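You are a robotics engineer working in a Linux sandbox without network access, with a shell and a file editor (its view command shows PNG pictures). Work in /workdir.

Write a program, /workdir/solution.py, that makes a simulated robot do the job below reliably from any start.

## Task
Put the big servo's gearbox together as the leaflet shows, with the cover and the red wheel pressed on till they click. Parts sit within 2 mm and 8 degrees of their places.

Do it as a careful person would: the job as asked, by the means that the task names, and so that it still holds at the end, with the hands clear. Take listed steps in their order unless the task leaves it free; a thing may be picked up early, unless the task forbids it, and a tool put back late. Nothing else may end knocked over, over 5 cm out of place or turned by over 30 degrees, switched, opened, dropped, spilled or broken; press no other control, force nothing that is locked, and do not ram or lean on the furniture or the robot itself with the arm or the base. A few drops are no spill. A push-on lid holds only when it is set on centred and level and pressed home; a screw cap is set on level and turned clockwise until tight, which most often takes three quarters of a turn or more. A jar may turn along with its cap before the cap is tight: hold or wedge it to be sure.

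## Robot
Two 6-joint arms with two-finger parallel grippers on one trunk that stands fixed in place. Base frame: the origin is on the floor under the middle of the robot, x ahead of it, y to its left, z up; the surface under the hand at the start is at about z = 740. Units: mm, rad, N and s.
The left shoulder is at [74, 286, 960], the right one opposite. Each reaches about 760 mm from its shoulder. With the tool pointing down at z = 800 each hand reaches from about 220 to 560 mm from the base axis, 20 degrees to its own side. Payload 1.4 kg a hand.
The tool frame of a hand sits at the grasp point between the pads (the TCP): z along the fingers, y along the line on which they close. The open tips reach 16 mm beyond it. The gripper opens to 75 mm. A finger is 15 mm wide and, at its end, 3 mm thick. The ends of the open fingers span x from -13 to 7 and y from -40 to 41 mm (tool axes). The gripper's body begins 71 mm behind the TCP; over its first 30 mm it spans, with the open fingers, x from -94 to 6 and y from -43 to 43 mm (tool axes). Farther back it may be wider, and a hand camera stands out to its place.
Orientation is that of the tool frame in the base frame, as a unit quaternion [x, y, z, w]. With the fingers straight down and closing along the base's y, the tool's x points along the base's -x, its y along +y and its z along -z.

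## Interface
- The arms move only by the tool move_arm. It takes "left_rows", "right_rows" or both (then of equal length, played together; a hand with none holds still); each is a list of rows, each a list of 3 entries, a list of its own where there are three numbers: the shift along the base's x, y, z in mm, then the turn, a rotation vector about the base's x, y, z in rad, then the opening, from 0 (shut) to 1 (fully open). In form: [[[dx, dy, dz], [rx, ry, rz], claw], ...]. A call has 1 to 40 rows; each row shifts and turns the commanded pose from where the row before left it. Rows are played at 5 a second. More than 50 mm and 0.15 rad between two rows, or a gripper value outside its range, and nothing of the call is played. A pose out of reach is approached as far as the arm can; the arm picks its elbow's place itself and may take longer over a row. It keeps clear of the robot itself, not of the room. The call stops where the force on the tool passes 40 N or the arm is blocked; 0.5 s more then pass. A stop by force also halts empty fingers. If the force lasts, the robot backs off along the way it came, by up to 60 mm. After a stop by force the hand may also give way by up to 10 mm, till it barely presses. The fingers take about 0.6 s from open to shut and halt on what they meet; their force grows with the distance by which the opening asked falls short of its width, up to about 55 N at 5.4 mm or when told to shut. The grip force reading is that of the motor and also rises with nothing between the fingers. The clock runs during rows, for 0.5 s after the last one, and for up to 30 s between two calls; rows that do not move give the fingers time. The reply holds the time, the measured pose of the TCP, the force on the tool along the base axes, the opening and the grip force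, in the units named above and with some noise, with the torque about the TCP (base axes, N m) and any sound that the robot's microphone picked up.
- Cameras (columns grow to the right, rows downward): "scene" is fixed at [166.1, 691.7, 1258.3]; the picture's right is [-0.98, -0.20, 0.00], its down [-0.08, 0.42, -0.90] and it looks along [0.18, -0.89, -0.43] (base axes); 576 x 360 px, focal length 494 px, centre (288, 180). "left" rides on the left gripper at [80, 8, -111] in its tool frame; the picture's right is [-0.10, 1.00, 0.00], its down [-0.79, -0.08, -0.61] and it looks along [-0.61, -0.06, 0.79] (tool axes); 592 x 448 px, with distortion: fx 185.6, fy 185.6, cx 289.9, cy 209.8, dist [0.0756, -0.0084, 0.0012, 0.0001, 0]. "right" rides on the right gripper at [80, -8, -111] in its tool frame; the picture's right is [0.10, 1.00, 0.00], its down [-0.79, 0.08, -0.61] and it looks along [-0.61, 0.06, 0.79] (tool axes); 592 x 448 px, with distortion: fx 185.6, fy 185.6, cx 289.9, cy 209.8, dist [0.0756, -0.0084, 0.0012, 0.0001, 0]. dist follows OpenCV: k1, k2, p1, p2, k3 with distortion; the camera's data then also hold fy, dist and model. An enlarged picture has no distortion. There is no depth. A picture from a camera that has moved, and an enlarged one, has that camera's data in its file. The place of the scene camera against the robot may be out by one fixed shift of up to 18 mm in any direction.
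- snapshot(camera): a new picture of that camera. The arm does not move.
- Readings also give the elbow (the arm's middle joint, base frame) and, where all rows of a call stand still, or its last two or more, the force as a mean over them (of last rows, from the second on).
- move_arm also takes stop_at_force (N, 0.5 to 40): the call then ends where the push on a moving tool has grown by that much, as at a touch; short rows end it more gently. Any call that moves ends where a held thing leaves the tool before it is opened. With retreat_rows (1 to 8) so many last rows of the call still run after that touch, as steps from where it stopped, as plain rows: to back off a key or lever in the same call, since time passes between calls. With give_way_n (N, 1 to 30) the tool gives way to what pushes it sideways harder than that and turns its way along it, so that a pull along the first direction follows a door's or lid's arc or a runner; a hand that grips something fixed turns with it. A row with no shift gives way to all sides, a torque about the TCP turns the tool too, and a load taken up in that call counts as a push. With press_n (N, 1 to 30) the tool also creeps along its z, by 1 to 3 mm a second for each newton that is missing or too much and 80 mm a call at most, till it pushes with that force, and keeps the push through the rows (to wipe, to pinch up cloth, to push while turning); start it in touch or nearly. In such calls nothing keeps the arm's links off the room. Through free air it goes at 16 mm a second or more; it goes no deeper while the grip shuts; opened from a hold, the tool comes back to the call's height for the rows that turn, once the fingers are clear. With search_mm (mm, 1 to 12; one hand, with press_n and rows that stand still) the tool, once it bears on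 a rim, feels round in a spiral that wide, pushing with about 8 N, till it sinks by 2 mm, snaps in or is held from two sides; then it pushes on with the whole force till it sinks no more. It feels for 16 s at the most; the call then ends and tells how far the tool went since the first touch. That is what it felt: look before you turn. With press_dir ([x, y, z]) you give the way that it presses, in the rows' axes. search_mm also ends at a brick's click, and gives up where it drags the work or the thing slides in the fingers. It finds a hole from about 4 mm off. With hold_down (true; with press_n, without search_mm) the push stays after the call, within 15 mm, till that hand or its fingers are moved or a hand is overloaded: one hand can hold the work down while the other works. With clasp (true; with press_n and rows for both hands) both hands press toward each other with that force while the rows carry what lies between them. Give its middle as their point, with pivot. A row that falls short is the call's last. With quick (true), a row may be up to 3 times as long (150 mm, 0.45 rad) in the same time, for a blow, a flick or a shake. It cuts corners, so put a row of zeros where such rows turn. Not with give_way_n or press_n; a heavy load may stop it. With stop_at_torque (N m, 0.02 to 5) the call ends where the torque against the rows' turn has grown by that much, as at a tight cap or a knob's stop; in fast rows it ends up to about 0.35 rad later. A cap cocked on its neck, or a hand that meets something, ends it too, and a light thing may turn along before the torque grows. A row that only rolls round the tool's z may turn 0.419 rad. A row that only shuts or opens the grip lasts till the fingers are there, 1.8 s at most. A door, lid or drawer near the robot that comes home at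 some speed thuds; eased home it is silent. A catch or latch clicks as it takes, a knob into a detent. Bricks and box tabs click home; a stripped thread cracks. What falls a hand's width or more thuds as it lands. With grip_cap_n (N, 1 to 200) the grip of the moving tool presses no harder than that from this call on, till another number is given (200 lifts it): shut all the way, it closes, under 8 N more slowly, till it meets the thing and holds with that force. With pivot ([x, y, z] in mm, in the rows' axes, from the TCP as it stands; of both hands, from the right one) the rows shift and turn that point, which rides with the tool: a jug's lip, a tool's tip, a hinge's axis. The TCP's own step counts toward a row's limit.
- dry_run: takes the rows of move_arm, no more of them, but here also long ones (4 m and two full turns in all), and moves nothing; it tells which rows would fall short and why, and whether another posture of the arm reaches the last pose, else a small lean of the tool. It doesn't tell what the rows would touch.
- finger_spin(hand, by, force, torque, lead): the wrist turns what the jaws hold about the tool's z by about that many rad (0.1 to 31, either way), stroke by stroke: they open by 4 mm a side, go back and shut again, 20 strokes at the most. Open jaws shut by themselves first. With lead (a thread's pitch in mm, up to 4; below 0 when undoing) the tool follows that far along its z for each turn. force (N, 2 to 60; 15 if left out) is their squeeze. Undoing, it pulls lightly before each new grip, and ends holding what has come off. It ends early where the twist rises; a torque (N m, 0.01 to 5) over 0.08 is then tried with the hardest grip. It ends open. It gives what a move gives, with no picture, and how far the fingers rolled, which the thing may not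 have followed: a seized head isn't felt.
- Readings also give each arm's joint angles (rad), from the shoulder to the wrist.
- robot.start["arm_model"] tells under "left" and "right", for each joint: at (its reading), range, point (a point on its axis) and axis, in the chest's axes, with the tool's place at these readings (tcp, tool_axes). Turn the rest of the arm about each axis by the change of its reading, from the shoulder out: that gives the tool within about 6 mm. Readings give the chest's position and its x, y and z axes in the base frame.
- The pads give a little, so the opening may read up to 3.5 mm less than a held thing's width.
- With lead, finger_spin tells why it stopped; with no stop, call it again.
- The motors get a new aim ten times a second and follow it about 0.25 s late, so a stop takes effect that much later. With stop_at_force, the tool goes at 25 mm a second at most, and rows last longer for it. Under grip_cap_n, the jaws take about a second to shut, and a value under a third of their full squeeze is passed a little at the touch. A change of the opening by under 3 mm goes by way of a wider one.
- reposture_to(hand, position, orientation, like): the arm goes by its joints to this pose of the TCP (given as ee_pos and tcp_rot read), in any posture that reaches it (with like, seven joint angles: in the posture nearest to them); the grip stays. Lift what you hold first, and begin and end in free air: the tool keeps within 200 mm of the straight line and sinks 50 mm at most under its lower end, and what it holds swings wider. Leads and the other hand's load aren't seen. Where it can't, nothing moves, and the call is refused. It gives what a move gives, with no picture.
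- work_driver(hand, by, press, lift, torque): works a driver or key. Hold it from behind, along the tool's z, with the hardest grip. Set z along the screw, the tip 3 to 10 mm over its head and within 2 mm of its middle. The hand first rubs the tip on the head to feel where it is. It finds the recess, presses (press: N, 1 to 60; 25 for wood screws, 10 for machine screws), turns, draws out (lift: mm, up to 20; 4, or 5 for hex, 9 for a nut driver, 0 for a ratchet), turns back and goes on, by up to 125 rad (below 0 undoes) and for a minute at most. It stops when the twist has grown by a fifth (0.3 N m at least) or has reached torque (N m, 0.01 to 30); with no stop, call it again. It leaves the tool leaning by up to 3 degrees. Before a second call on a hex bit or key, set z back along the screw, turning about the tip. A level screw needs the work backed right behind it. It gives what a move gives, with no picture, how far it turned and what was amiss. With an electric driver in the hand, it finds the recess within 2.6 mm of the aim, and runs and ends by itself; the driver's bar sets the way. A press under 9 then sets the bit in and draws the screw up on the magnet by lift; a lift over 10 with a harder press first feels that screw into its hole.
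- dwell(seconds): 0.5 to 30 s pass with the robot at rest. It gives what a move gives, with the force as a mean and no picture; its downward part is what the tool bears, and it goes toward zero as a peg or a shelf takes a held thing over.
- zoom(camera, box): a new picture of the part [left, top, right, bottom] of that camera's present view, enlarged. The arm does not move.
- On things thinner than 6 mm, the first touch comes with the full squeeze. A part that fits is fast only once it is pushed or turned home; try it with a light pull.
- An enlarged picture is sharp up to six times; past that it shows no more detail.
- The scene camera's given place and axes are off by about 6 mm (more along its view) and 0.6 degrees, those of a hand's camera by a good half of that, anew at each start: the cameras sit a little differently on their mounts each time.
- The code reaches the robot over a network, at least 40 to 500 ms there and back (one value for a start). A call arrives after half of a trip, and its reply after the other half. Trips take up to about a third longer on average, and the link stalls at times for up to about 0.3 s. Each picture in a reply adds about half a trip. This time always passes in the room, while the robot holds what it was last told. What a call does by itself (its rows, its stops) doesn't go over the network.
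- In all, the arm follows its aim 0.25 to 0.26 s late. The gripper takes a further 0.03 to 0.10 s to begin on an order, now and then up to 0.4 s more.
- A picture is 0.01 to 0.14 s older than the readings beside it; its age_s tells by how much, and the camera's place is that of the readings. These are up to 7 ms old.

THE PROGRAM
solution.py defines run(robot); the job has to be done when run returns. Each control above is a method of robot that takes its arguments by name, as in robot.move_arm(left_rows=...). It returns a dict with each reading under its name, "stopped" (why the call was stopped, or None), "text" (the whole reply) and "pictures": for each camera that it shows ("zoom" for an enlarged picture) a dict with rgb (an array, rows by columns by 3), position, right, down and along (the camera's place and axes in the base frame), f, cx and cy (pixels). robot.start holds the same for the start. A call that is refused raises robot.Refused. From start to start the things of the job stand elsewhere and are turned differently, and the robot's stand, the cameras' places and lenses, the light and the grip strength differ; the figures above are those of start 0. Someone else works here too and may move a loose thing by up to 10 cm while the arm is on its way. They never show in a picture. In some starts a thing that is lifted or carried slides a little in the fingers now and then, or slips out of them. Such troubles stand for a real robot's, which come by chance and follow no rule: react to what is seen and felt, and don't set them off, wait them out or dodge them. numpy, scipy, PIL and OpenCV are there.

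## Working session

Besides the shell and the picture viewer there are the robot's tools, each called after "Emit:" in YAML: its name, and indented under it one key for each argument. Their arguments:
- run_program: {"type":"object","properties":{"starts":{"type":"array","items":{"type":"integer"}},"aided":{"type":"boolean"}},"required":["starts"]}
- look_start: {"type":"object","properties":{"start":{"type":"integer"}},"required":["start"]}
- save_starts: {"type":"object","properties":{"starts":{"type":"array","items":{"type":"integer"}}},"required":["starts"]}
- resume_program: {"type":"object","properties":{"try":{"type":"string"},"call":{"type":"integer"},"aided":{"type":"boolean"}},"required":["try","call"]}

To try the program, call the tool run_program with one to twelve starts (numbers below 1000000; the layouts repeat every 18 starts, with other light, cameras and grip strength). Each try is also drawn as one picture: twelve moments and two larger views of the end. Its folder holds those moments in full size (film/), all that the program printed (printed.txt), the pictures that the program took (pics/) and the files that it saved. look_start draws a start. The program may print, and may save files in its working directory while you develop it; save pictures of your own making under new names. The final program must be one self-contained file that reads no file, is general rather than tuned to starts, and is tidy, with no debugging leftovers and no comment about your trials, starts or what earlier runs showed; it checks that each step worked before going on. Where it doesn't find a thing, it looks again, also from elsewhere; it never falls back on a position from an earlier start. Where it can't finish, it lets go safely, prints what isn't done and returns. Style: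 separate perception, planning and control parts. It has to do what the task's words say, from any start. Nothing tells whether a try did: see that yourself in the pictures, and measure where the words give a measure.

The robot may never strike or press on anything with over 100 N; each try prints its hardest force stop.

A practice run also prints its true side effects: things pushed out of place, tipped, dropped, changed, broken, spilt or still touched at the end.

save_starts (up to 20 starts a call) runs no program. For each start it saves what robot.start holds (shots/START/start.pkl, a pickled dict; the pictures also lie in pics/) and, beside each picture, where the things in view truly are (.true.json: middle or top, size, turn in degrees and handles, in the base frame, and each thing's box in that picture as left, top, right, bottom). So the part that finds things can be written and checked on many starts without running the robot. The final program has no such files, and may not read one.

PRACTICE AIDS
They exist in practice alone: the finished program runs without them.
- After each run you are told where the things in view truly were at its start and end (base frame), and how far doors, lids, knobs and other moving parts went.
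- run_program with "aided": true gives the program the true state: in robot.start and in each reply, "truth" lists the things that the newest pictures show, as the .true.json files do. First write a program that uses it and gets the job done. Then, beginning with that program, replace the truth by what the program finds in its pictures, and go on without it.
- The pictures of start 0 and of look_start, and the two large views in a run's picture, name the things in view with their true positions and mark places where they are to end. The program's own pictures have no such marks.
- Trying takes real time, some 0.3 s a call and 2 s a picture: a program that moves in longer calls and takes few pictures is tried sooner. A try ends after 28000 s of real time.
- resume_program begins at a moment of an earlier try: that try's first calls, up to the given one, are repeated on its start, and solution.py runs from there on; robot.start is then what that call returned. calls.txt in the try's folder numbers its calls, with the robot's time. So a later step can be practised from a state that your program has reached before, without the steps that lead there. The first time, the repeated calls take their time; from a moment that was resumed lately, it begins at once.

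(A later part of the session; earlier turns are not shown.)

View /workdir/view/a.png

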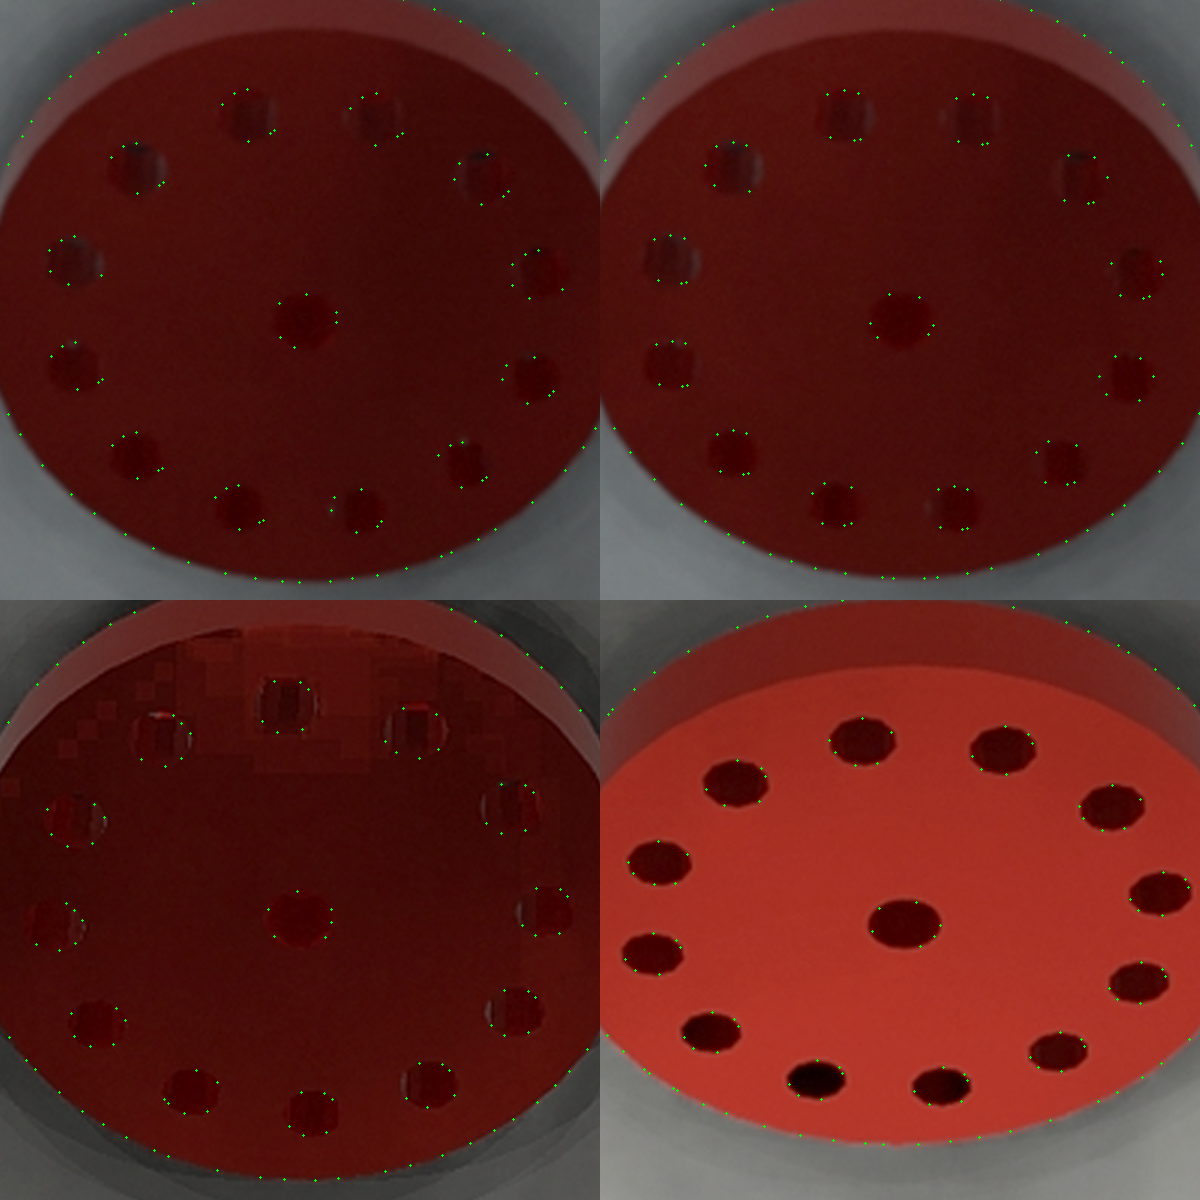

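```bash
cd /workdir && wc -l src/*.py && cat tools/build.sh && cat src/a_geometry.py src/b_tracker.py
```

```text
  148 src/a_geometry.py
  207 src/b_tracker.py
  113 src/c_models.py
  133 src/d_kinematics.py
  143 src/e_eyes.py
  258 src/f_arm.py
  159 src/g_search.py
  102 src/h_planner.py
  132 src/i_fitter.py
  234 src/j_job.py
 1629 total
#!/bin/bash
# build.sh exp1.py [exp2.py ...] [state.pkl] -> development build;  build.sh final -> final build
cd /workdir
if [ "$1" = final ]; then cat src/[a-y]_*.py > solution.py; else
cat src/[a-y]_*.py tools/debug.py > solution.py
for f in "$@"; do case $f in *.py) cat $f >> solution.py;; *.pkl) python3 -c "import zlib,base64;print('_STATE=',base64.b64encode(zlib.compress(open('$f','rb').read())))" >> solution.py;; esac; done
fi
python3 -c "import ast;ast.parse(open('solution.py').read())" && wc -l solution.py
import cv2
import numpy as np
from scipy.spatial import ConvexHull
from scipy.spatial.transform import Rotation


# ======================================================================================
# Geometry: poses are 4 x 4 matrices, lengths are mm, angles are rad
# ======================================================================================

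def rot_matrix(vector):
    return cv2.Rodrigues(np.asarray(vector, float).reshape(3, 1))[0]


def rot_vector(matrix):
    return Rotation.from_matrix(matrix).as_rotvec()


def pose(position=(0, 0, 0), rotation=None):
    result = np.eye(4)
    result[:3, 3] = position
    if rotation is not None:
        result[:3, :3] = rotation
    return result


def upright(position, yaw=0.0):
    return pose(position, rot_matrix([0, 0, yaw]))


def inverse(t):
    return pose(-t[:3, :3].T @ t[:3, 3], t[:3, :3].T)


def apply(t, points):
    return np.asarray(points, float) @ t[:3, :3].T + t[:3, 3]


def nudged(t, step):
    """The pose shifted by step[:3] and turned by step[3:], both in its own axes."""
    return t @ pose(step[:3], rot_matrix(step[3:]))


def offset(a, b):
    """The step that nudges pose a into pose b."""
    d = inverse(a) @ b
    return np.r_[d[:3, 3], rot_vector(d[:3, :3])]


def yaw_of(t):
    return np.arctan2(t[1, 0], t[0, 0])


def tilt_of(t):
    return np.arccos(np.clip(t[2, 2], -1, 1))


def wrap(angle, period=2 * np.pi):
    return (angle + period / 2) % period - period / 2


def unit(v):
    return v / np.maximum(np.linalg.norm(v, axis=-1, keepdims=True), 1e-9)


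class Solid:
    """A convex body of one material, with the planes and edges of its hull."""

    def __init__(self, material, points):
        self.material = material
        self.points = np.asarray(points, float)
        hull = ConvexHull(self.points)
        self.planes = np.unique(hull.equations.round(6), axis=0)
        ends, faces = [], []
        for i, (triangle, neighbours) in enumerate(zip(hull.simplices, hull.neighbors)):
            for k, j in enumerate(neighbours):
                if j > i and hull.equations[i, :3] @ hull.equations[j, :3] < 0.99999:
                    ends.append(np.delete(triangle, k))
                    faces.append(hull.equations[[i, j]])
        self.ends = np.array(ends)
        self.faces = np.array(faces)

    def outline(self, eye, spacing):
        """Points on the silhouette seen from eye, and the outward direction at each."""
        facing = self.faces[:, :, :3] @ eye + self.faces[:, :, 3] > 0
        rim = facing[:, 0] != facing[:, 1]
        a, b = self.points[self.ends[rim, 0]], self.points[self.ends[rim, 1]]
        outward = unit(np.cross(b - a, a - eye))
        outward *= np.sign(np.sum(outward * self.faces[rim, :, :3].sum(1), 1))[:, None]
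        length = np.linalg.norm(b - a, axis=1)
        end = np.cumsum(length)
        along = np.arange(spacing / 2, end[-1] if len(end) else 0, spacing)
        k = np.searchsorted(end, along)
        share = (end[k] - along) / length[k]
        return b[k] + (a[k] - b[k]) * share[:, None], outward[k]

    def hit(self, eye, rays):
        """How far along each ray from eye the body is entered (inf where it is missed)."""
        rate = rays @ self.planes[:, :3].T
        gap = self.planes[:, :3] @ eye + self.planes[:, 3]
        reach = -gap / np.where(np.abs(rate) < 1e-12, 1e-12, rate)
        enter = np.where(rate < 0, reach, 0).max(1)
        leave = np.where(rate >= 0, reach, np.inf).min(1)
        return np.where(enter < leave, enter, np.inf)


class Cog(Solid):
    """A toothed disc. Its outline is the edge of its top face, tooth by tooth.

    With plain sides, which look like the top, it is the lower edge on the near side instead.
    """

    def __init__(self, material, teeth, root, tip, bottom, top, foot=0.62, crown=0.34, plain_sides=False):
        super().__init__(material, ring([(tip - 0.2, bottom), (tip - 0.2, top)], 24))
        angle = (np.arange(teeth)[:, None] + np.array([-foot, -crown, crown, foot]) / 2).ravel() * 2 * np.pi / teeth
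        radius = np.tile([root, tip, tip, root], teeth)
        self.rim = np.c_[radius * np.cos(angle), radius * np.sin(angle), np.full(len(angle), top)]
        self.drop = top - bottom if plain_sides else 0.0
        self.blurred = lathe(material, [((root + tip) / 2, z) for z in (top - self.drop - 0.1, top)], sides=32)

    def outline(self, eye, spacing):
        following = np.roll(self.rim, -1, 0)
        points, outward = (self.rim + following) / 2, unit(np.cross(following - self.rim, [0, 0, 1]))
        if not self.drop:
            return points, outward
        nearness = np.sum(unit(points[:, :2]) * unit((eye - points)[:, :2]), 1)
        points[nearness > 0, 2] -= self.drop
        keep = (np.abs(nearness) > 0.6) | (np.arange(len(points)) % 4 == 1)
        return points[keep], outward[keep]


def ring(profile, sides, x=0.0, y=0.0):
    angle = np.arange(sides) * 2 * np.pi / sides
    grow = 2 / (1 + np.cos(np.pi / sides))
    return [(x + grow * r * np.cos(a), y + grow * r * np.sin(a), z) for r, z in profile for a in angle]


def block(material, half_x, half_y, bottom, top, chamfer, x=0.0, rounded=False):
    """An upright box with chamfered or rounded top and side edges."""
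    ways = unit(np.array([(1, 0, 0), (0, 1, 0), (0, 0, 1)] + rounded * [(1, 1, 0), (1, 0, 1), (0, 1, 1)], float))
    upper = np.array([half_x, half_y, top]) + chamfer * (ways - 1)
    corner = list(upper) + [(a, b, bottom) for a, b, _ in upper[ways[:, 2] == 0]]
    return Solid(material, [(x + sx * a, sy * b, z) for a, b, z in corner for sx in (1, -1) for sy in (1, -1)])


def lathe(material, profile, x=0.0, y=0.0, sides=20):
    """An upright round body from (radius, height) pairs."""
    return Solid(material, ring(profile, sides, x, y))


# ======================================================================================
# Perception: fitting the outline of a model to an enlarged picture
# ======================================================================================

CHANNELS = {"light": (1 / 3, 1 / 3, 1 / 3), "blue": (-1, 0, 1), "brass": (0.6, 0.4, -1), "red": (1, -0.5, -0.5)}
LIGHTER = {("screw", "plate"), ("ring", "cover"), ("nylon", "bench"), ("nylon", "plate"), ("nylon", "case")}
DARKER = {("plate", "bench"), ("cover", "bench"), ("cover", "deck"), ("cover", "nylon"), ("finger", "bench"),
          ("pin", "deck"), ("hole", "ring"), ("bore", "nylon")}
CHANNEL_NAMES = list(CHANNELS)


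def contrast(inside, outside):
    """The channel and the sign of the step between two materials, or None if it is unreliable."""
    if outside == "finger":
        return None
    if (inside, outside) == ("hole", "red"):
        return CHANNEL_NAMES.index("red"), -1
    for colour in ("blue", "red", "brass"):
        if (inside == colour) != (outside == colour):
            return CHANNEL_NAMES.index(colour), 1 if inside == colour else -1
    if (inside, outside) in LIGHTER:
        return 0, 1
    return (0, -1) if (inside, outside) in DARKER else None


class Picture:
    """A picture with its lens. camera is the pose that the robot reports for it."""

    def __init__(self, data):
        self.rgb = np.asarray(data["rgb"], np.float32)
        self.size = np.array(self.rgb.shape[1::-1])
        self.focal = float(data["f"])
        self.centre = np.array([data["cx"], data["cy"]]) - 0.5
        self.distortion = np.array(data.get("dist", np.zeros(5)), float)
        axes = np.array([data["right"], data["down"], data["along"]]).T
        self.camera = pose(data["position"], Rotation.from_matrix(axes).as_matrix())
        self._planes = {}

    def project(self, points):
        """The pixels of points that are given in the camera's axes."""
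        flat = points[..., :2] / np.maximum(points[..., 2:], 1e-3)
        if self.distortion.any():
            r2 = np.minimum(np.sum(flat ** 2, -1, keepdims=True), 5.0)
            flat = flat * (1 + self.distortion[0] * r2 + self.distortion[1] * r2 ** 2)
        return flat * self.focal + self.centre

    def plane(self, channel, blur=0.8):
        if (channel, blur) not in self._planes:
            mixed = self.rgb @ np.array(CHANNELS[CHANNEL_NAMES[channel]], np.float32)
            self._planes[channel, blur] = cv2.GaussianBlur(mixed, (0, 0), blur)
        return self._planes[channel, blur]

    def slope(self, channel, blur, border):
        """The direction of the channel's gradient, fading where it is weak, with a border of zeros."""
        if (channel, blur, border) not in self._planes:
            plane = self.plane(channel, blur)
            slope = np.array([cv2.Sobel(plane, -1, 1, 0), cv2.Sobel(plane, -1, 0, 1)]) / 8
            slope /= np.sqrt(np.sum(slope ** 2, 0) + (7 / blur) ** 2)
            self._planes[channel, blur, border] = np.pad(slope, ((0, 0), (border, border), (border, border)))
        return self._planes[channel, blur, border]

    def sample(self, channel, pixels, blur=0.8):
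        pixels = np.asarray(pixels, np.float32)
        return cv2.remap(self.plane(channel, blur), pixels[..., 0], pixels[..., 1], cv2.INTER_CUBIC,
                         borderMode=cv2.BORDER_REPLICATE)


class Edges:
    """The outline points of a model that a picture should show, with the contrast due at each."""

    def __init__(self, picture, solids, place, others=(), spacing=1.5):
        self.picture = picture
        eye = inverse(place)[:3, 3]
        outlines = [solid.outline(eye, spacing) for solid in solids]
        points, outward = (np.vstack(part) for part in zip(*outlines))
        owner = np.repeat(np.arange(len(solids)), [len(p) for p, _ in outlines])
        bodies = [(solid, place) for solid in solids] + list(others)
        materials = [solid.material for solid, _ in bodies] + ["bench"]
        shifts = np.array([-0.1, -0.6, 0.1, 0.6, 1.6])
        rays = apply(place, (points + shifts[:, None, None] * outward).reshape(-1, 3))
        depth = [solid.hit(inverse(t)[:3, 3], rays @ t[:3, :3]) for solid, t in bodies]
        depth = np.array(depth + [np.full(len(rays), 1e6)]).reshape(len(materials), len(shifts), -1)
        toothed = np.array([isinstance(solid, Cog) for solid in solids])[owner]
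        depth[owner[toothed], :, toothed] = np.array([0.999, 0.999, np.inf, np.inf, np.inf])
        first = depth.argmin(0)
        near_finger = (np.array(materials)[first] == "finger") & (np.array(materials)[owner] != "finger")
        rule = np.zeros((len(points), 2), int)
        for k in np.flatnonzero((first[0] == owner) & ~near_finger.any(0)):
            inside, deeper, outside, farther = (materials[i] for i in first[:4, k])
            if toothed[k]:
                rule[k] = (0, 1) if first[1, k] == owner[k] and inside == "nylon" else (0, 0)
                rule[k] = (CHANNEL_NAMES.index("brass"), 1) if first[1, k] == owner[k] and inside == "brass" else rule[k]
            elif inside == deeper and contrast(inside, outside) == contrast(inside, farther):
                rule[k] = contrast(inside, outside) or (0, 0)
        pixels = picture.project(apply(place, points))
        keep = (rule[:, 1] != 0) & (pixels > 4).all(1) & (pixels < picture.size - 5).all(1)
        self.points, self.outward, self.owner, self.toothed = points[keep], outward[keep], owner[keep], toothed[keep]
        self.channel, self.sign = rule[keep].T

    def __len__(self):
        return len(self.points)

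    def seen(self, place):
        """The pixels of the points and the outward normals there."""
        pixels = self.picture.project(apply(place, self.points))
        return pixels, unit(self.picture.project(apply(place, self.points + 0.01 * self.outward)) - pixels)

    def search(self, place, reach, blur=0.8):
        """The strongest fitting step across each point: its pixel, the normal and its strength."""
        pixels, normals = self.seen(place)
        steps = np.arange(-reach - 1, reach + 1.01, 0.5)
        line = pixels[:, None] + normals[:, None] * steps[:, None]
        profile = np.zeros(line.shape[:2], np.float32)
        for channel in np.unique(self.channel):
            profile[self.channel == channel] = self.picture.sample(channel, line[self.channel == channel], blur)
        slope, steps = (profile[:, :-2] - profile[:, 2:]) * self.sign[:, None], steps[1:-1]
        row = np.arange(len(self))
        k = (slope * (1 - 0.4 * (steps / reach) ** 2))[:, 1:-1].argmax(1) + 1
        for _ in range(2):
            k = np.clip(k + (slope[row, k + 1] > slope[row, k]) - (slope[row, k - 1] > slope[row, k]), 1, len(steps) - 2)
        before, peak, after = slope[row, k - 1], slope[row, k], slope[row, k + 1]
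        at = steps[k] + 0.5 * np.clip(0.5 * (before - after) / np.minimum(before - 2 * peak + after, -1e-6), -1, 1)
        return pixels + normals * at[:, None], normals, np.where((peak >= before) & (peak >= after), peak, 0)

    def jacobian(self, place, normals):
        """How far each point moves along its normal for a nudge of the model."""
        q = apply(place, self.points)
        pull = np.c_[normals, -np.sum(normals * q[:, :2], 1) / q[:, 2]] * self.picture.focal / q[:, 2:]
        pull = pull @ place[:3, :3]
        return np.c_[pull, np.cross(self.points, pull)]

    def best_shift(self, place, reach, blur):
        """The model moved across the view to where its outline fits best, and the score there."""
        if len(self) < 12:
            return place, -1.0
        pixels, normals = self.seen(place)
        pixels = np.clip(pixels, 0, self.picture.size - 1)
        span = 2 * reach + 1
        score = np.zeros((span, span), np.float32)
        for channel in np.unique(self.channel):
            slope = self.picture.slope(channel, blur, reach)
            mine = self.channel == channel
            for (u, v), (a, b) in zip(pixels[mine].round().astype(int), normals[mine] * self.sign[mine, None]):
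                score -= a * slope[0, v:v + span, u:u + span] + b * slope[1, v:v + span, u:u + span]
        v, u = np.unravel_index(score.argmax(), score.shape)
        scale = apply(place, self.points)[:, 2].mean() / self.picture.focal
        return pose([(u - reach) * scale, (v - reach) * scale, 0]) @ place, score.max() / len(self)


class Fit:
    """A model's pose in the camera's axes, the share of its outline found there and its weight matrix."""

    def __init__(self, place, share=0.0, weight=None, count=0):
        self.place, self.share, self.count = place, share, count
        self.weight = np.zeros((6, 6)) if weight is None else weight


def refine(picture, solids, place, others, spread, reaches, anchor=None, blur=0.8, spacing=1.5):
    """Moves a model onto the nearest edges, held to the anchor pose by the given standard deviations."""
    anchor = place if anchor is None else anchor
    prior = np.diag(1 / np.square(spread))
    fit = Fit(place)
    for reach in reaches:
        edges = Edges(picture, solids, place, others, spacing)
        if len(edges) < 12:
            return Fit(place)
        target, normals, strength = edges.search(place, reach, blur)
        found = strength > 1.6 / blur
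        for round_ in range(4):
            miss = np.sum((target - picture.project(apply(place, edges.points))) * normals, 1)
            jacobian = edges.jacobian(place, normals)
            scale = max(reach / (2 + 1.5 * round_), 0.6)
            weighted = jacobian.T * found / (1 + (miss / scale) ** 2) ** 2 / (2 * scale) ** 2
            step = np.linalg.solve(weighted @ jacobian + prior, weighted @ miss + prior @ offset(place, anchor))
            place = nudged(place, step)
        fit = Fit(place, np.mean(found & (np.abs(miss) < 1.2)), weighted @ jacobian, len(edges))
    return fit


def match(picture, model, guesses, others, spread, slack, enough=0.85):
    """The best fit of a model near any of the guessed poses, which may be off by slack mm across the view."""
    scale = picture.focal / guesses[0][2, 3]
    reach = int(min(slack * scale + 2, 200))
    blur = max(model.grain * scale, 0.8)
    near = [int(np.ceil(share * blur + 1)) for share in (2.5, 1.8, 1.0)] + [2]
    far = [3 * near[0], 2 * near[0]] + near

    def shifted(place):
        return Edges(picture, model.solids, place, others, model.spacing).best_shift(place, reach, blur)

    def starts():
        first = shifted(guesses[0])
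        if first[1] > 0.45:
            yield first[0], near
        trials = [shifted(nudged(guess, [0, 0, 0, 0, 0, turn])) for guess in guesses for turn in model.turns]
        trials.sort(key=lambda trial: -trial[1])
        yield from [(trials[0][0], near), (trials[0][0], far)] + [(place, near) for place, _ in trials[1:4]]

    best = Fit(guesses[0])
    for place, reaches in starts():
        fit = refine(picture, model.solids, place, others, spread, reaches, spacing=model.spacing)
        best = fit if fit.share > best.share else best
        if best.share > enough:
            break
    return best
```

```bash
cd /workdir && cat src/c_models.py src/d_kinematics.py src/e_eyes.py
```

```text
# ======================================================================================
# Perception: the shapes of the servo, its parts and the fingers
# ======================================================================================

BENCH = 740.0
DECK = 51.2
MOTOR_PINION, MIDDLE_PIN, OUTPUT_PIN = 25.15, 9.0, -10.1


class Model:
    """Solids in a frame whose origin is the middle of the underside.

    grain is the size of the finest detail that a fit has to tell apart. The teeth or holes repeat
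    so many times around, and a fit tries so many turns within one such period.
    """

    def __init__(self, name, solids, grain, repeats=1, trials=1, spacing=1.0):
        self.name, self.solids, self.grain, self.spacing = name, solids, grain, spacing
        self.period = 2 * np.pi / repeats
        self.turns = wrap(np.arange(trials) * self.period / trials, self.period)
        points = np.vstack([solid.points for solid in solids])
        self.height = points[:, 2].max()
        self.radius = np.linalg.norm(points[:, :2], axis=1).max()

    def at(self, place):
        return [(solid, place) for solid in self.solids]

    def plain(self):
        """The model as it looks from afar, where teeth and small holes blur."""
        return Model(self.name, [s.blurred if isinstance(s, Cog) else s for s in self.solids if s.material != "hole"], 0.6)


def servo_solids():
    solids = [block("plate", 56.05, 32, 0, 7.1, 1), block("case", 35, 19, 7.1, 23.7, 0.76),
              block("blue", 35, 18.96, 23.72, 44.93, 0.76), block("deck", 31.88, 15.72, 44.93, DECK, 1.57),
              lathe("brass", [(3.13, DECK), (3.13, 54.8)], MOTOR_PINION),
              lathe("pin", [(2.44, DECK), (2.44, 59.0), (1.2, 61.0)], OUTPUT_PIN),
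              lathe("pin", [(1.74, DECK), (1.74, 60.1), (1.0, 61.8)], MIDDLE_PIN)]
    solids += [block("case", 3.5, 14.3, 7.1, 25.3, 1, x) for x in (-38.5, 38.5)]
    return solids + [lathe("screw", [(3.06, 7.1), (3.06, 7.4)], x, y, 12) for x in (-48.2, 48.2) for y in (-24.1, 24.1)]


def nylon_solids():
    return [Cog("nylon", 52, 12.46, 13.49, 0, 3.62), lathe("nylon", [(5.48, 3.62), (5.48, 12.06)]),
            lathe("bore", [(2.01, 12.06), (2.01, 12.16)])]


def brass_solids():
    return [Cog("brass", 50, 13.55, 14.48, 4.29, 10.01, 0.5, 0.42, True), lathe("brass", [(4.44, 0), (4.44, 20.5)]),
            lathe("pin", [(3.5, 20.5), (3.5, 25.0), (2.37, 27.1)])]


def cover_solids():
    return [block("cover", 34.93, 18.83, 0, 22.2, 1.55, rounded=True),
            lathe("ring", [(7.9, 22.1), (7.9, 22.75)], OUTPUT_PIN, sides=32)]


def wheel_solids():
    holes = [(0, 0, 1.5)] + [(11 * np.cos(a), 11 * np.sin(a), 1.3) for a in np.arange(12) * np.pi / 6]
    return ([lathe("red", [(15, 6.9), (15, 11)], sides=48), lathe("red", [(7.35, 0), (7.35, 6.9)])]
            + [lathe("hole", [(r, 11), (r, 11.1)], x, y, 8) for x, y, r in holes])


SERVO = Model("servo", servo_solids(), 0.6, spacing=1.5)
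NYLON = Model("nylon gear", nylon_solids(), 0.16, 52, 3)
BRASS = Model("output gear", brass_solids(), 0.16, 50, 3)
COVER = Model("cover", cover_solids(), 0.6)
WHEEL = Model("red wheel", wheel_solids(), 0.35, 12, 6)


class Part:
    """A part and how it is fitted. Heights are those of its underside, in the servo's frame.

    It may first touch the servo at touch, has to be centred at gate and ends at home.
    The fingertips hold it at tips above its underside, where it is width wide.
    A part that snaps has a button: the x of the place on its top where it may be pressed.
    """

    def __init__(self, model, x, touch, gate, home, tips, width, opening, button=None):
        self.model, self.name, self.round = model, model.name, model is not COVER
        self.x, self.touch, self.gate, self.home = x, touch, gate, home
        self.tips, self.width, self.opening = tips, width, opening
        self.button, self.snaps = button, button is not None
        self.seat = pose([x, 0, home])

    def held_at(self, width):
        return self.width - 4.5 < width < self.width + 2


PARTS = [Part(NYLON, MIDDLE_PIN, 62.0, 62.0, DECK, 6.2, 10.9, 30),
         Part(BRASS, OUTPUT_PIN, 61.2, 61.2, DECK, 13.2, 8.8, 26),
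         Part(COVER, 0.0, 62.0, 57.0, 44.9, 8.5, 38.0, 58, button=14.0),
         Part(WHEEL, OUTPUT_PIN, 79.5, 79.5, 71.8, 3.5, 30.0, 48, button=0.0)]


def assembled(parts):
    """The servo with these parts in their seats."""
    added = [Solid(solid.material, apply(part.seat, solid.points)) for part in parts for solid in part.model.solids]
    return Model("servo", SERVO.solids + added, SERVO.grain, spacing=SERVO.spacing)


FINGERTIP, PAD_MIDDLE = 16.0, -2.0
FINGER_SECTIONS = [  # z, front x, back x, then y beyond half the opening: inner and outer front, outer and inner back
    (FINGERTIP, 4.46, -8.33, -0.1, 2.8, 2.8, 0.0), (-11.28, 4.69, -32.23, 0.44, 7.52, 3.17, 0.87),
    (-46.29, 4.46, -59.66, 2.3, 22.28, 16.62, 2.6), (-62.0, 6.5, -90.0, 3.1, 23.9, 23.9, 5.2)]


def fingers(width):
    """Both fingers in the tool frame."""
    rims = [[(x, width / 2 + y, z) for x, y in zip((front, front, back, back), ys)] for z, front, back, *ys in FINGER_SECTIONS]
    return Model("fingers", [Solid("finger", np.array(a + b) * [1, side, 1]) for side in (1, -1) for a, b in zip(rims, rims[1:])], 0.6)


# ======================================================================================
# Perception: where the hands and their cameras truly are
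# ======================================================================================

SIDES = ("left", "right")
JOINTS = [0, 1, 3, 4, 5, 6]


class Chain:
    """The six joints of one arm."""

    def __init__(self, start, side):
        model = start["arm_model"][side]
        chest = pose(start["chest position"], Rotation.from_matrix(np.array(start["chest axes"], float).T).as_matrix())
        self.home = np.array(model["at"])[JOINTS]
        self.range = np.array(model["range"])[JOINTS]
        self.points = apply(chest, np.array(model["point"])[JOINTS])
        self.axes = unit(np.array(model["axis"])[JOINTS] @ chest[:3, :3].T)
        self.tool = chest @ pose(model["tcp"], Rotation.from_matrix(np.array(model["tool_axes"]).T).as_matrix())

    def links(self, joints):
        """The tool's pose, and a point on each joint's axis with that axis."""
        frame, points, axes = np.eye(4), [], []
        for point, axis, turn in zip(self.points, self.axes, joints - self.home):
            points.append(apply(frame, point))
            axes.append(frame[:3, :3] @ axis)
            rotation = rot_matrix(axis * turn)
            frame = frame @ pose(point - rotation @ point, rotation)
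        return frame @ self.tool, np.array(points), np.array(axes)

    def forward(self, joints):
        return self.links(joints)[0]

    def jacobian(self, joints, point=None):
        """The tool's pose, and the shift of a point on it with its turn, in base axes, per rad of each joint."""
        tool, points, axes = self.links(joints)
        point = tool[:3, 3] if point is None else point
        return tool, np.vstack([np.cross(axes, point - points).T, axes.T])

    def solve(self, target, joints):
        """The joint angles for a tool pose, found from the given ones, or None if it is out of reach."""
        joints = np.array(joints, float)
        scale = np.array([1, 1, 1, 200, 200, 200])
        for _ in range(30):
            tool, jacobian = self.jacobian(joints)
            miss = np.r_[target[:3, 3] - tool[:3, 3], rot_vector(target[:3, :3] @ tool[:3, :3].T)] * scale
            if np.abs(miss).max() < 0.01:
                return joints
            jacobian *= scale[:, None]
            step = np.linalg.solve(jacobian.T @ jacobian + np.eye(6), jacobian.T @ miss)
            joints += step * min(1, 0.4 / np.abs(step).max())
        return None

    def blend(self, reading, joints):
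        """The joint angles that agree best with a reading of the tool's pose and the coarser one of the joints."""
        tool, jacobian = self.jacobian(joints)
        trust = 1 / np.array([0.1] * 3 + [0.001] * 3)
        miss = np.r_[reading[:3, 3] - tool[:3, 3], rot_vector(reading[:3, :3] @ tool[:3, :3].T)] * trust
        jacobian *= trust[:, None]
        return joints + np.linalg.solve(jacobian.T @ jacobian + np.eye(6) / 0.001 ** 2, jacobian.T @ miss)

    def margin(self, joints):
        """How far the joints are from their nearest stop."""
        return min((joints - self.range[:, 0]).min(), (self.range[:, 1] - joints).min())


def tool_reading(reply, side):
    return pose(reply[side + "_ee_pos"], Rotation.from_quat(reply[side + "_tcp_rot"]).as_matrix())


class Calibration:
    """Estimates each joint's zero error, each camera's mount and the servo's place from all sightings."""

    SPREAD = np.r_[[0.05] * 6, [3.0] * 3, [0.007] * 3]
    ARM_NOISE = np.diag(np.square([0.7, 0.7, 0.7, 0.004, 0.004, 0.004]))
    FINGER_NOISE = np.diag(np.square([0.2, 0.2, 0.2, 0.003, 0.003, 0.003]))

    def __init__(self, start):
        self.chains = {side: Chain(start, side) for side in SIDES}
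        self.given_mounts = {side: inverse(tool_reading(start, side)) @ Picture(start["pictures"][side]).camera for side in SIDES}
        self.errors = {side: np.zeros(12) for side in SIDES}
        self.servo = None
        self.sightings = []

    def zeros(self, side):
        return self.errors[side][:6]

    def mount(self, side):
        return nudged(self.given_mounts[side], self.errors[side][6:])

    def tool(self, side, joints):
        return self.chains[side].forward(joints + self.zeros(side))

    def camera(self, side, joints):
        return self.tool(side, joints) @ self.mount(side)

    def add(self, side, joints, fit, of_servo):
        """Takes in a sighting of the servo or of the hand's own fingers."""
        noise = np.linalg.inv(fit.weight + np.diag([1e-2] * 3 + [1e2] * 3)) + (self.ARM_NOISE if of_servo else self.FINGER_NOISE)
        self.sightings.append((side, joints, fit.place, np.linalg.inv(noise), of_servo))
        if of_servo and self.servo is None:
            seen = self.camera(side, joints) @ fit.place
            self.servo = upright([seen[0, 3], seen[1, 3], BENCH], yaw_of(seen))
        for _ in range(3):
            self._improve()

    def _improve(self):
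        values = np.r_[self.errors["left"], self.errors["right"], 0, 0, 0 if self.servo is None else self.servo[2, 3] - BENCH, 0]
        normal = np.diag(1 / np.square(np.r_[self.SPREAD, self.SPREAD, 100, 100, 1.0, 1]))
        pull = -normal @ values
        for side, joints, place, weight, of_servo in self.sightings:
            first = 12 * SIDES.index(side)
            jacobian = np.zeros((6, 28))
            turn = place[:3, :3].T
            jacobian[:3, first + 6:first + 12] = turn @ np.c_[np.eye(3), np.cross(np.eye(3), place[:3, 3]).T]
            jacobian[3:, first + 9:first + 12] = turn
            if of_servo:
                seen = self.camera(side, joints) @ place
                arm = self.chains[side].jacobian(joints + self.zeros(side), seen[:3, 3])[1]
                jacobian[:, first:first + 6] = np.vstack([seen[:3, :3].T @ arm[:3], seen[:3, :3].T @ arm[3:]])
                jacobian[[0, 1, 2, 5], [24, 25, 26, 27]] = -1
                miss = offset(seen, self.servo)
            else:
                miss = offset(self.mount(side) @ place, np.eye(4))
            weight = weight / (1 + miss @ weight @ miss / 40)
            normal += jacobian.T @ weight @ jacobian
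            pull += jacobian.T @ weight @ miss
        step = np.linalg.solve(normal, pull)
        self.errors = {"left": self.errors["left"] + step[:12], "right": self.errors["right"] + step[12:24]}
        if self.servo is not None:
            self.servo = nudged(self.servo, np.r_[step[24:27], 0, 0, step[27]])


# ======================================================================================
# Perception: looking at things with the hand cameras
# ======================================================================================

class View:
    """One enlarged picture, with the arm's state at that moment."""

    def __init__(self, picture, side, joints, width, calibration):
        self.picture, self.side, self.joints, self.calibration = picture, side, joints, calibration
        self.fingers = fingers(width)

    @property
    def camera(self):
        return self.calibration.camera(self.side, self.joints)

    @property
    def tool(self):
        return self.calibration.tool(self.side, self.joints)

    def fit(self, model, guesses, others, spread, slack, enough=0.85):
        """Matches a model near any of the guessed poses. others are (model, pose) pairs that may hide it."""
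        into_camera = inverse(self.camera)
        hiding = self.fingers.at(into_camera @ self.tool)
        for other, place in others:
            hiding += other.at(into_camera @ place)
        return match(self.picture, model, [into_camera @ guess for guess in guesses], hiding, spread, slack, enough)

    def along_sight(self, place, depths):
        """The pose moved toward or away from the camera by each of depths."""
        ray = unit(place[:3, 3] - self.camera[:3, 3])
        return [pose(ray * depth) @ place for depth in depths]


class Eyes:
    def __init__(self, robot, calibration):
        self.robot, self.calibration = robot, calibration
        self.lenses = {side: Picture(robot.start["pictures"][side]) for side in SIDES}

    def _view(self, arm, data):
        return View(Picture(data), arm.side, arm.joints, arm.width, self.calibration)

    def wide(self, arm):
        return self._view(arm, self.robot.snapshot(camera=arm.side)["pictures"][arm.side])

    def _zoom(self, arm, centre, half):
        box = np.r_[centre - half, centre + half].tolist()
        return self._view(arm, self.robot.zoom(camera=arm.side, box=box)["pictures"]["zoom"])

    def ahead(self, arm):
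        """An enlarged picture of the part of the view that the fingers leave free."""
        size = self.lenses[arm.side].size
        return self._zoom(arm, size * [0.5, 0.27], size * 0.27)

    def close(self, arm, points, border=8.0):
        """An enlarged picture that holds the given points with a border of that many mm."""
        lens = self.lenses[arm.side]
        points = apply(inverse(arm.camera), np.atleast_2d(points))
        pixels = lens.project(points)
        extent = np.ptp(pixels, axis=0) + 2 * border * lens.focal / max(points[:, 2].mean(), 50)
        half = lens.size / 2 * np.clip((extent / lens.size).max(), 1 / 6, 0.8)
        return self._zoom(arm, np.clip((pixels.min(0) + pixels.max(0)) / 2 + 0.5, half, lens.size - half), half)

    def learn_mount(self, arm):
        """Finds the camera's true place on the hand from the look of the open fingers."""
        corners = [[x, side * (arm.width / 2 + y), z] for side in (1, -1) for x, y, z in ((0, 3, FINGERTIP), (5, 10, -25))]
        view = self.close(arm, apply(arm.tool, corners))
        fit = match(view.picture, view.fingers, [inverse(self.calibration.mount(arm.side))], (), Calibration.SPREAD[[6, 7, 8, 9, 10, 11]], 12)
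        if fit.share > 0.6:
            self.calibration.add(arm.side, view.joints, fit, False)
        return fit.share > 0.6

    def learn_servo(self, view, slack):
        """Improves the calibration with this view, if it shows the servo well."""
        fit = view.fit(SERVO, [self.calibration.servo], (), (10, 10, 10, 0.06, 0.06, 0.1), slack)
        good = fit.share > 0.7 and fit.count > 100
        if good:
            self.calibration.add(view.side, view.joints, fit, True)
        return good


def corners_of(model, place):
    points = np.vstack([solid.points for solid in model.solids])
    return apply(place, points[::2])


class Lost(Exception):
    """A thing is not where it was expected."""


class NotFound(Exception):
    """A thing is not seen from anywhere."""


class Watch:
    """Follows a part in a hand, and the servo below it, through the camera of that hand."""

    FIRM = (0.08, 0.08, 0.08, 0.002, 0.002, 0.05)
    LOOSE = (3, 3, 3, 0.05, 0.05, 0.1)
    BODY = np.array([[x, y, z] for x in (-35, 35) for y in (-19, 19) for z in (24, 50)])

    def __init__(self, eyes, arm, model, in_hand, assembly):
        self.eyes, self.arm, self.model, self.assembly = eyes, arm, model, assembly
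        self.in_hand = self.reference = in_hand
        self.servo = eyes.calibration.servo

    @property
    def place(self):
        return self.arm.tool @ self.in_hand

    @property
    def relative(self):
        """The part's pose in the servo's frame."""
        return inverse(self.servo) @ self.place

    def _follow_part(self, view, others, afresh):
        expected = view.tool @ self.reference
        firm = Fit(expected) if afresh else view.fit(self.model, [expected], others, self.FIRM, 1.5, 0.72)
        in_hand = inverse(view.tool) @ view.camera @ firm.place
        unmoved = firm.share > 0.55 and np.linalg.norm(offset(self.reference, in_hand)[:3]) < 0.8
        if not unmoved or firm.share < 0.68:
            loose = view.fit(self.model, view.along_sight(expected, (0, 3, -3)), others, self.LOOSE, 8, 0.8)
            if loose.share > (firm.share + 0.2 if unmoved else 0.55):
                in_hand = self.reference = inverse(view.tool) @ view.camera @ loose.place
            elif not unmoved:
                raise Lost(f"the {self.model.name} is not seen in the hand")
        self.in_hand = in_hand

    def look_at_part(self):
        self._follow_part(self.eyes.close(self.arm, corners_of(self.model, self.place), 12), (), True)

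    def look(self, afresh=False):
        """Measures the part and the servo in one picture."""
        view = self.eyes.close(self.arm, np.vstack([corners_of(self.model, self.place), apply(self.servo, self.BODY)]), 4)
        self._follow_part(view, [(self.assembly, self.servo)], afresh)
        hiding = [(self.model, self.place)]
        level = upright(self.servo[:3, 3], yaw_of(self.servo))
        fit = view.fit(self.assembly, [level], hiding, (2, 2, 2, 0.005, 0.005, 0.02), 6, 0.7)
        if fit.share < 0.5:
            raise Lost("the servo is not seen under the hand")
        self.servo = view.camera @ fit.place
        return self.relative
```

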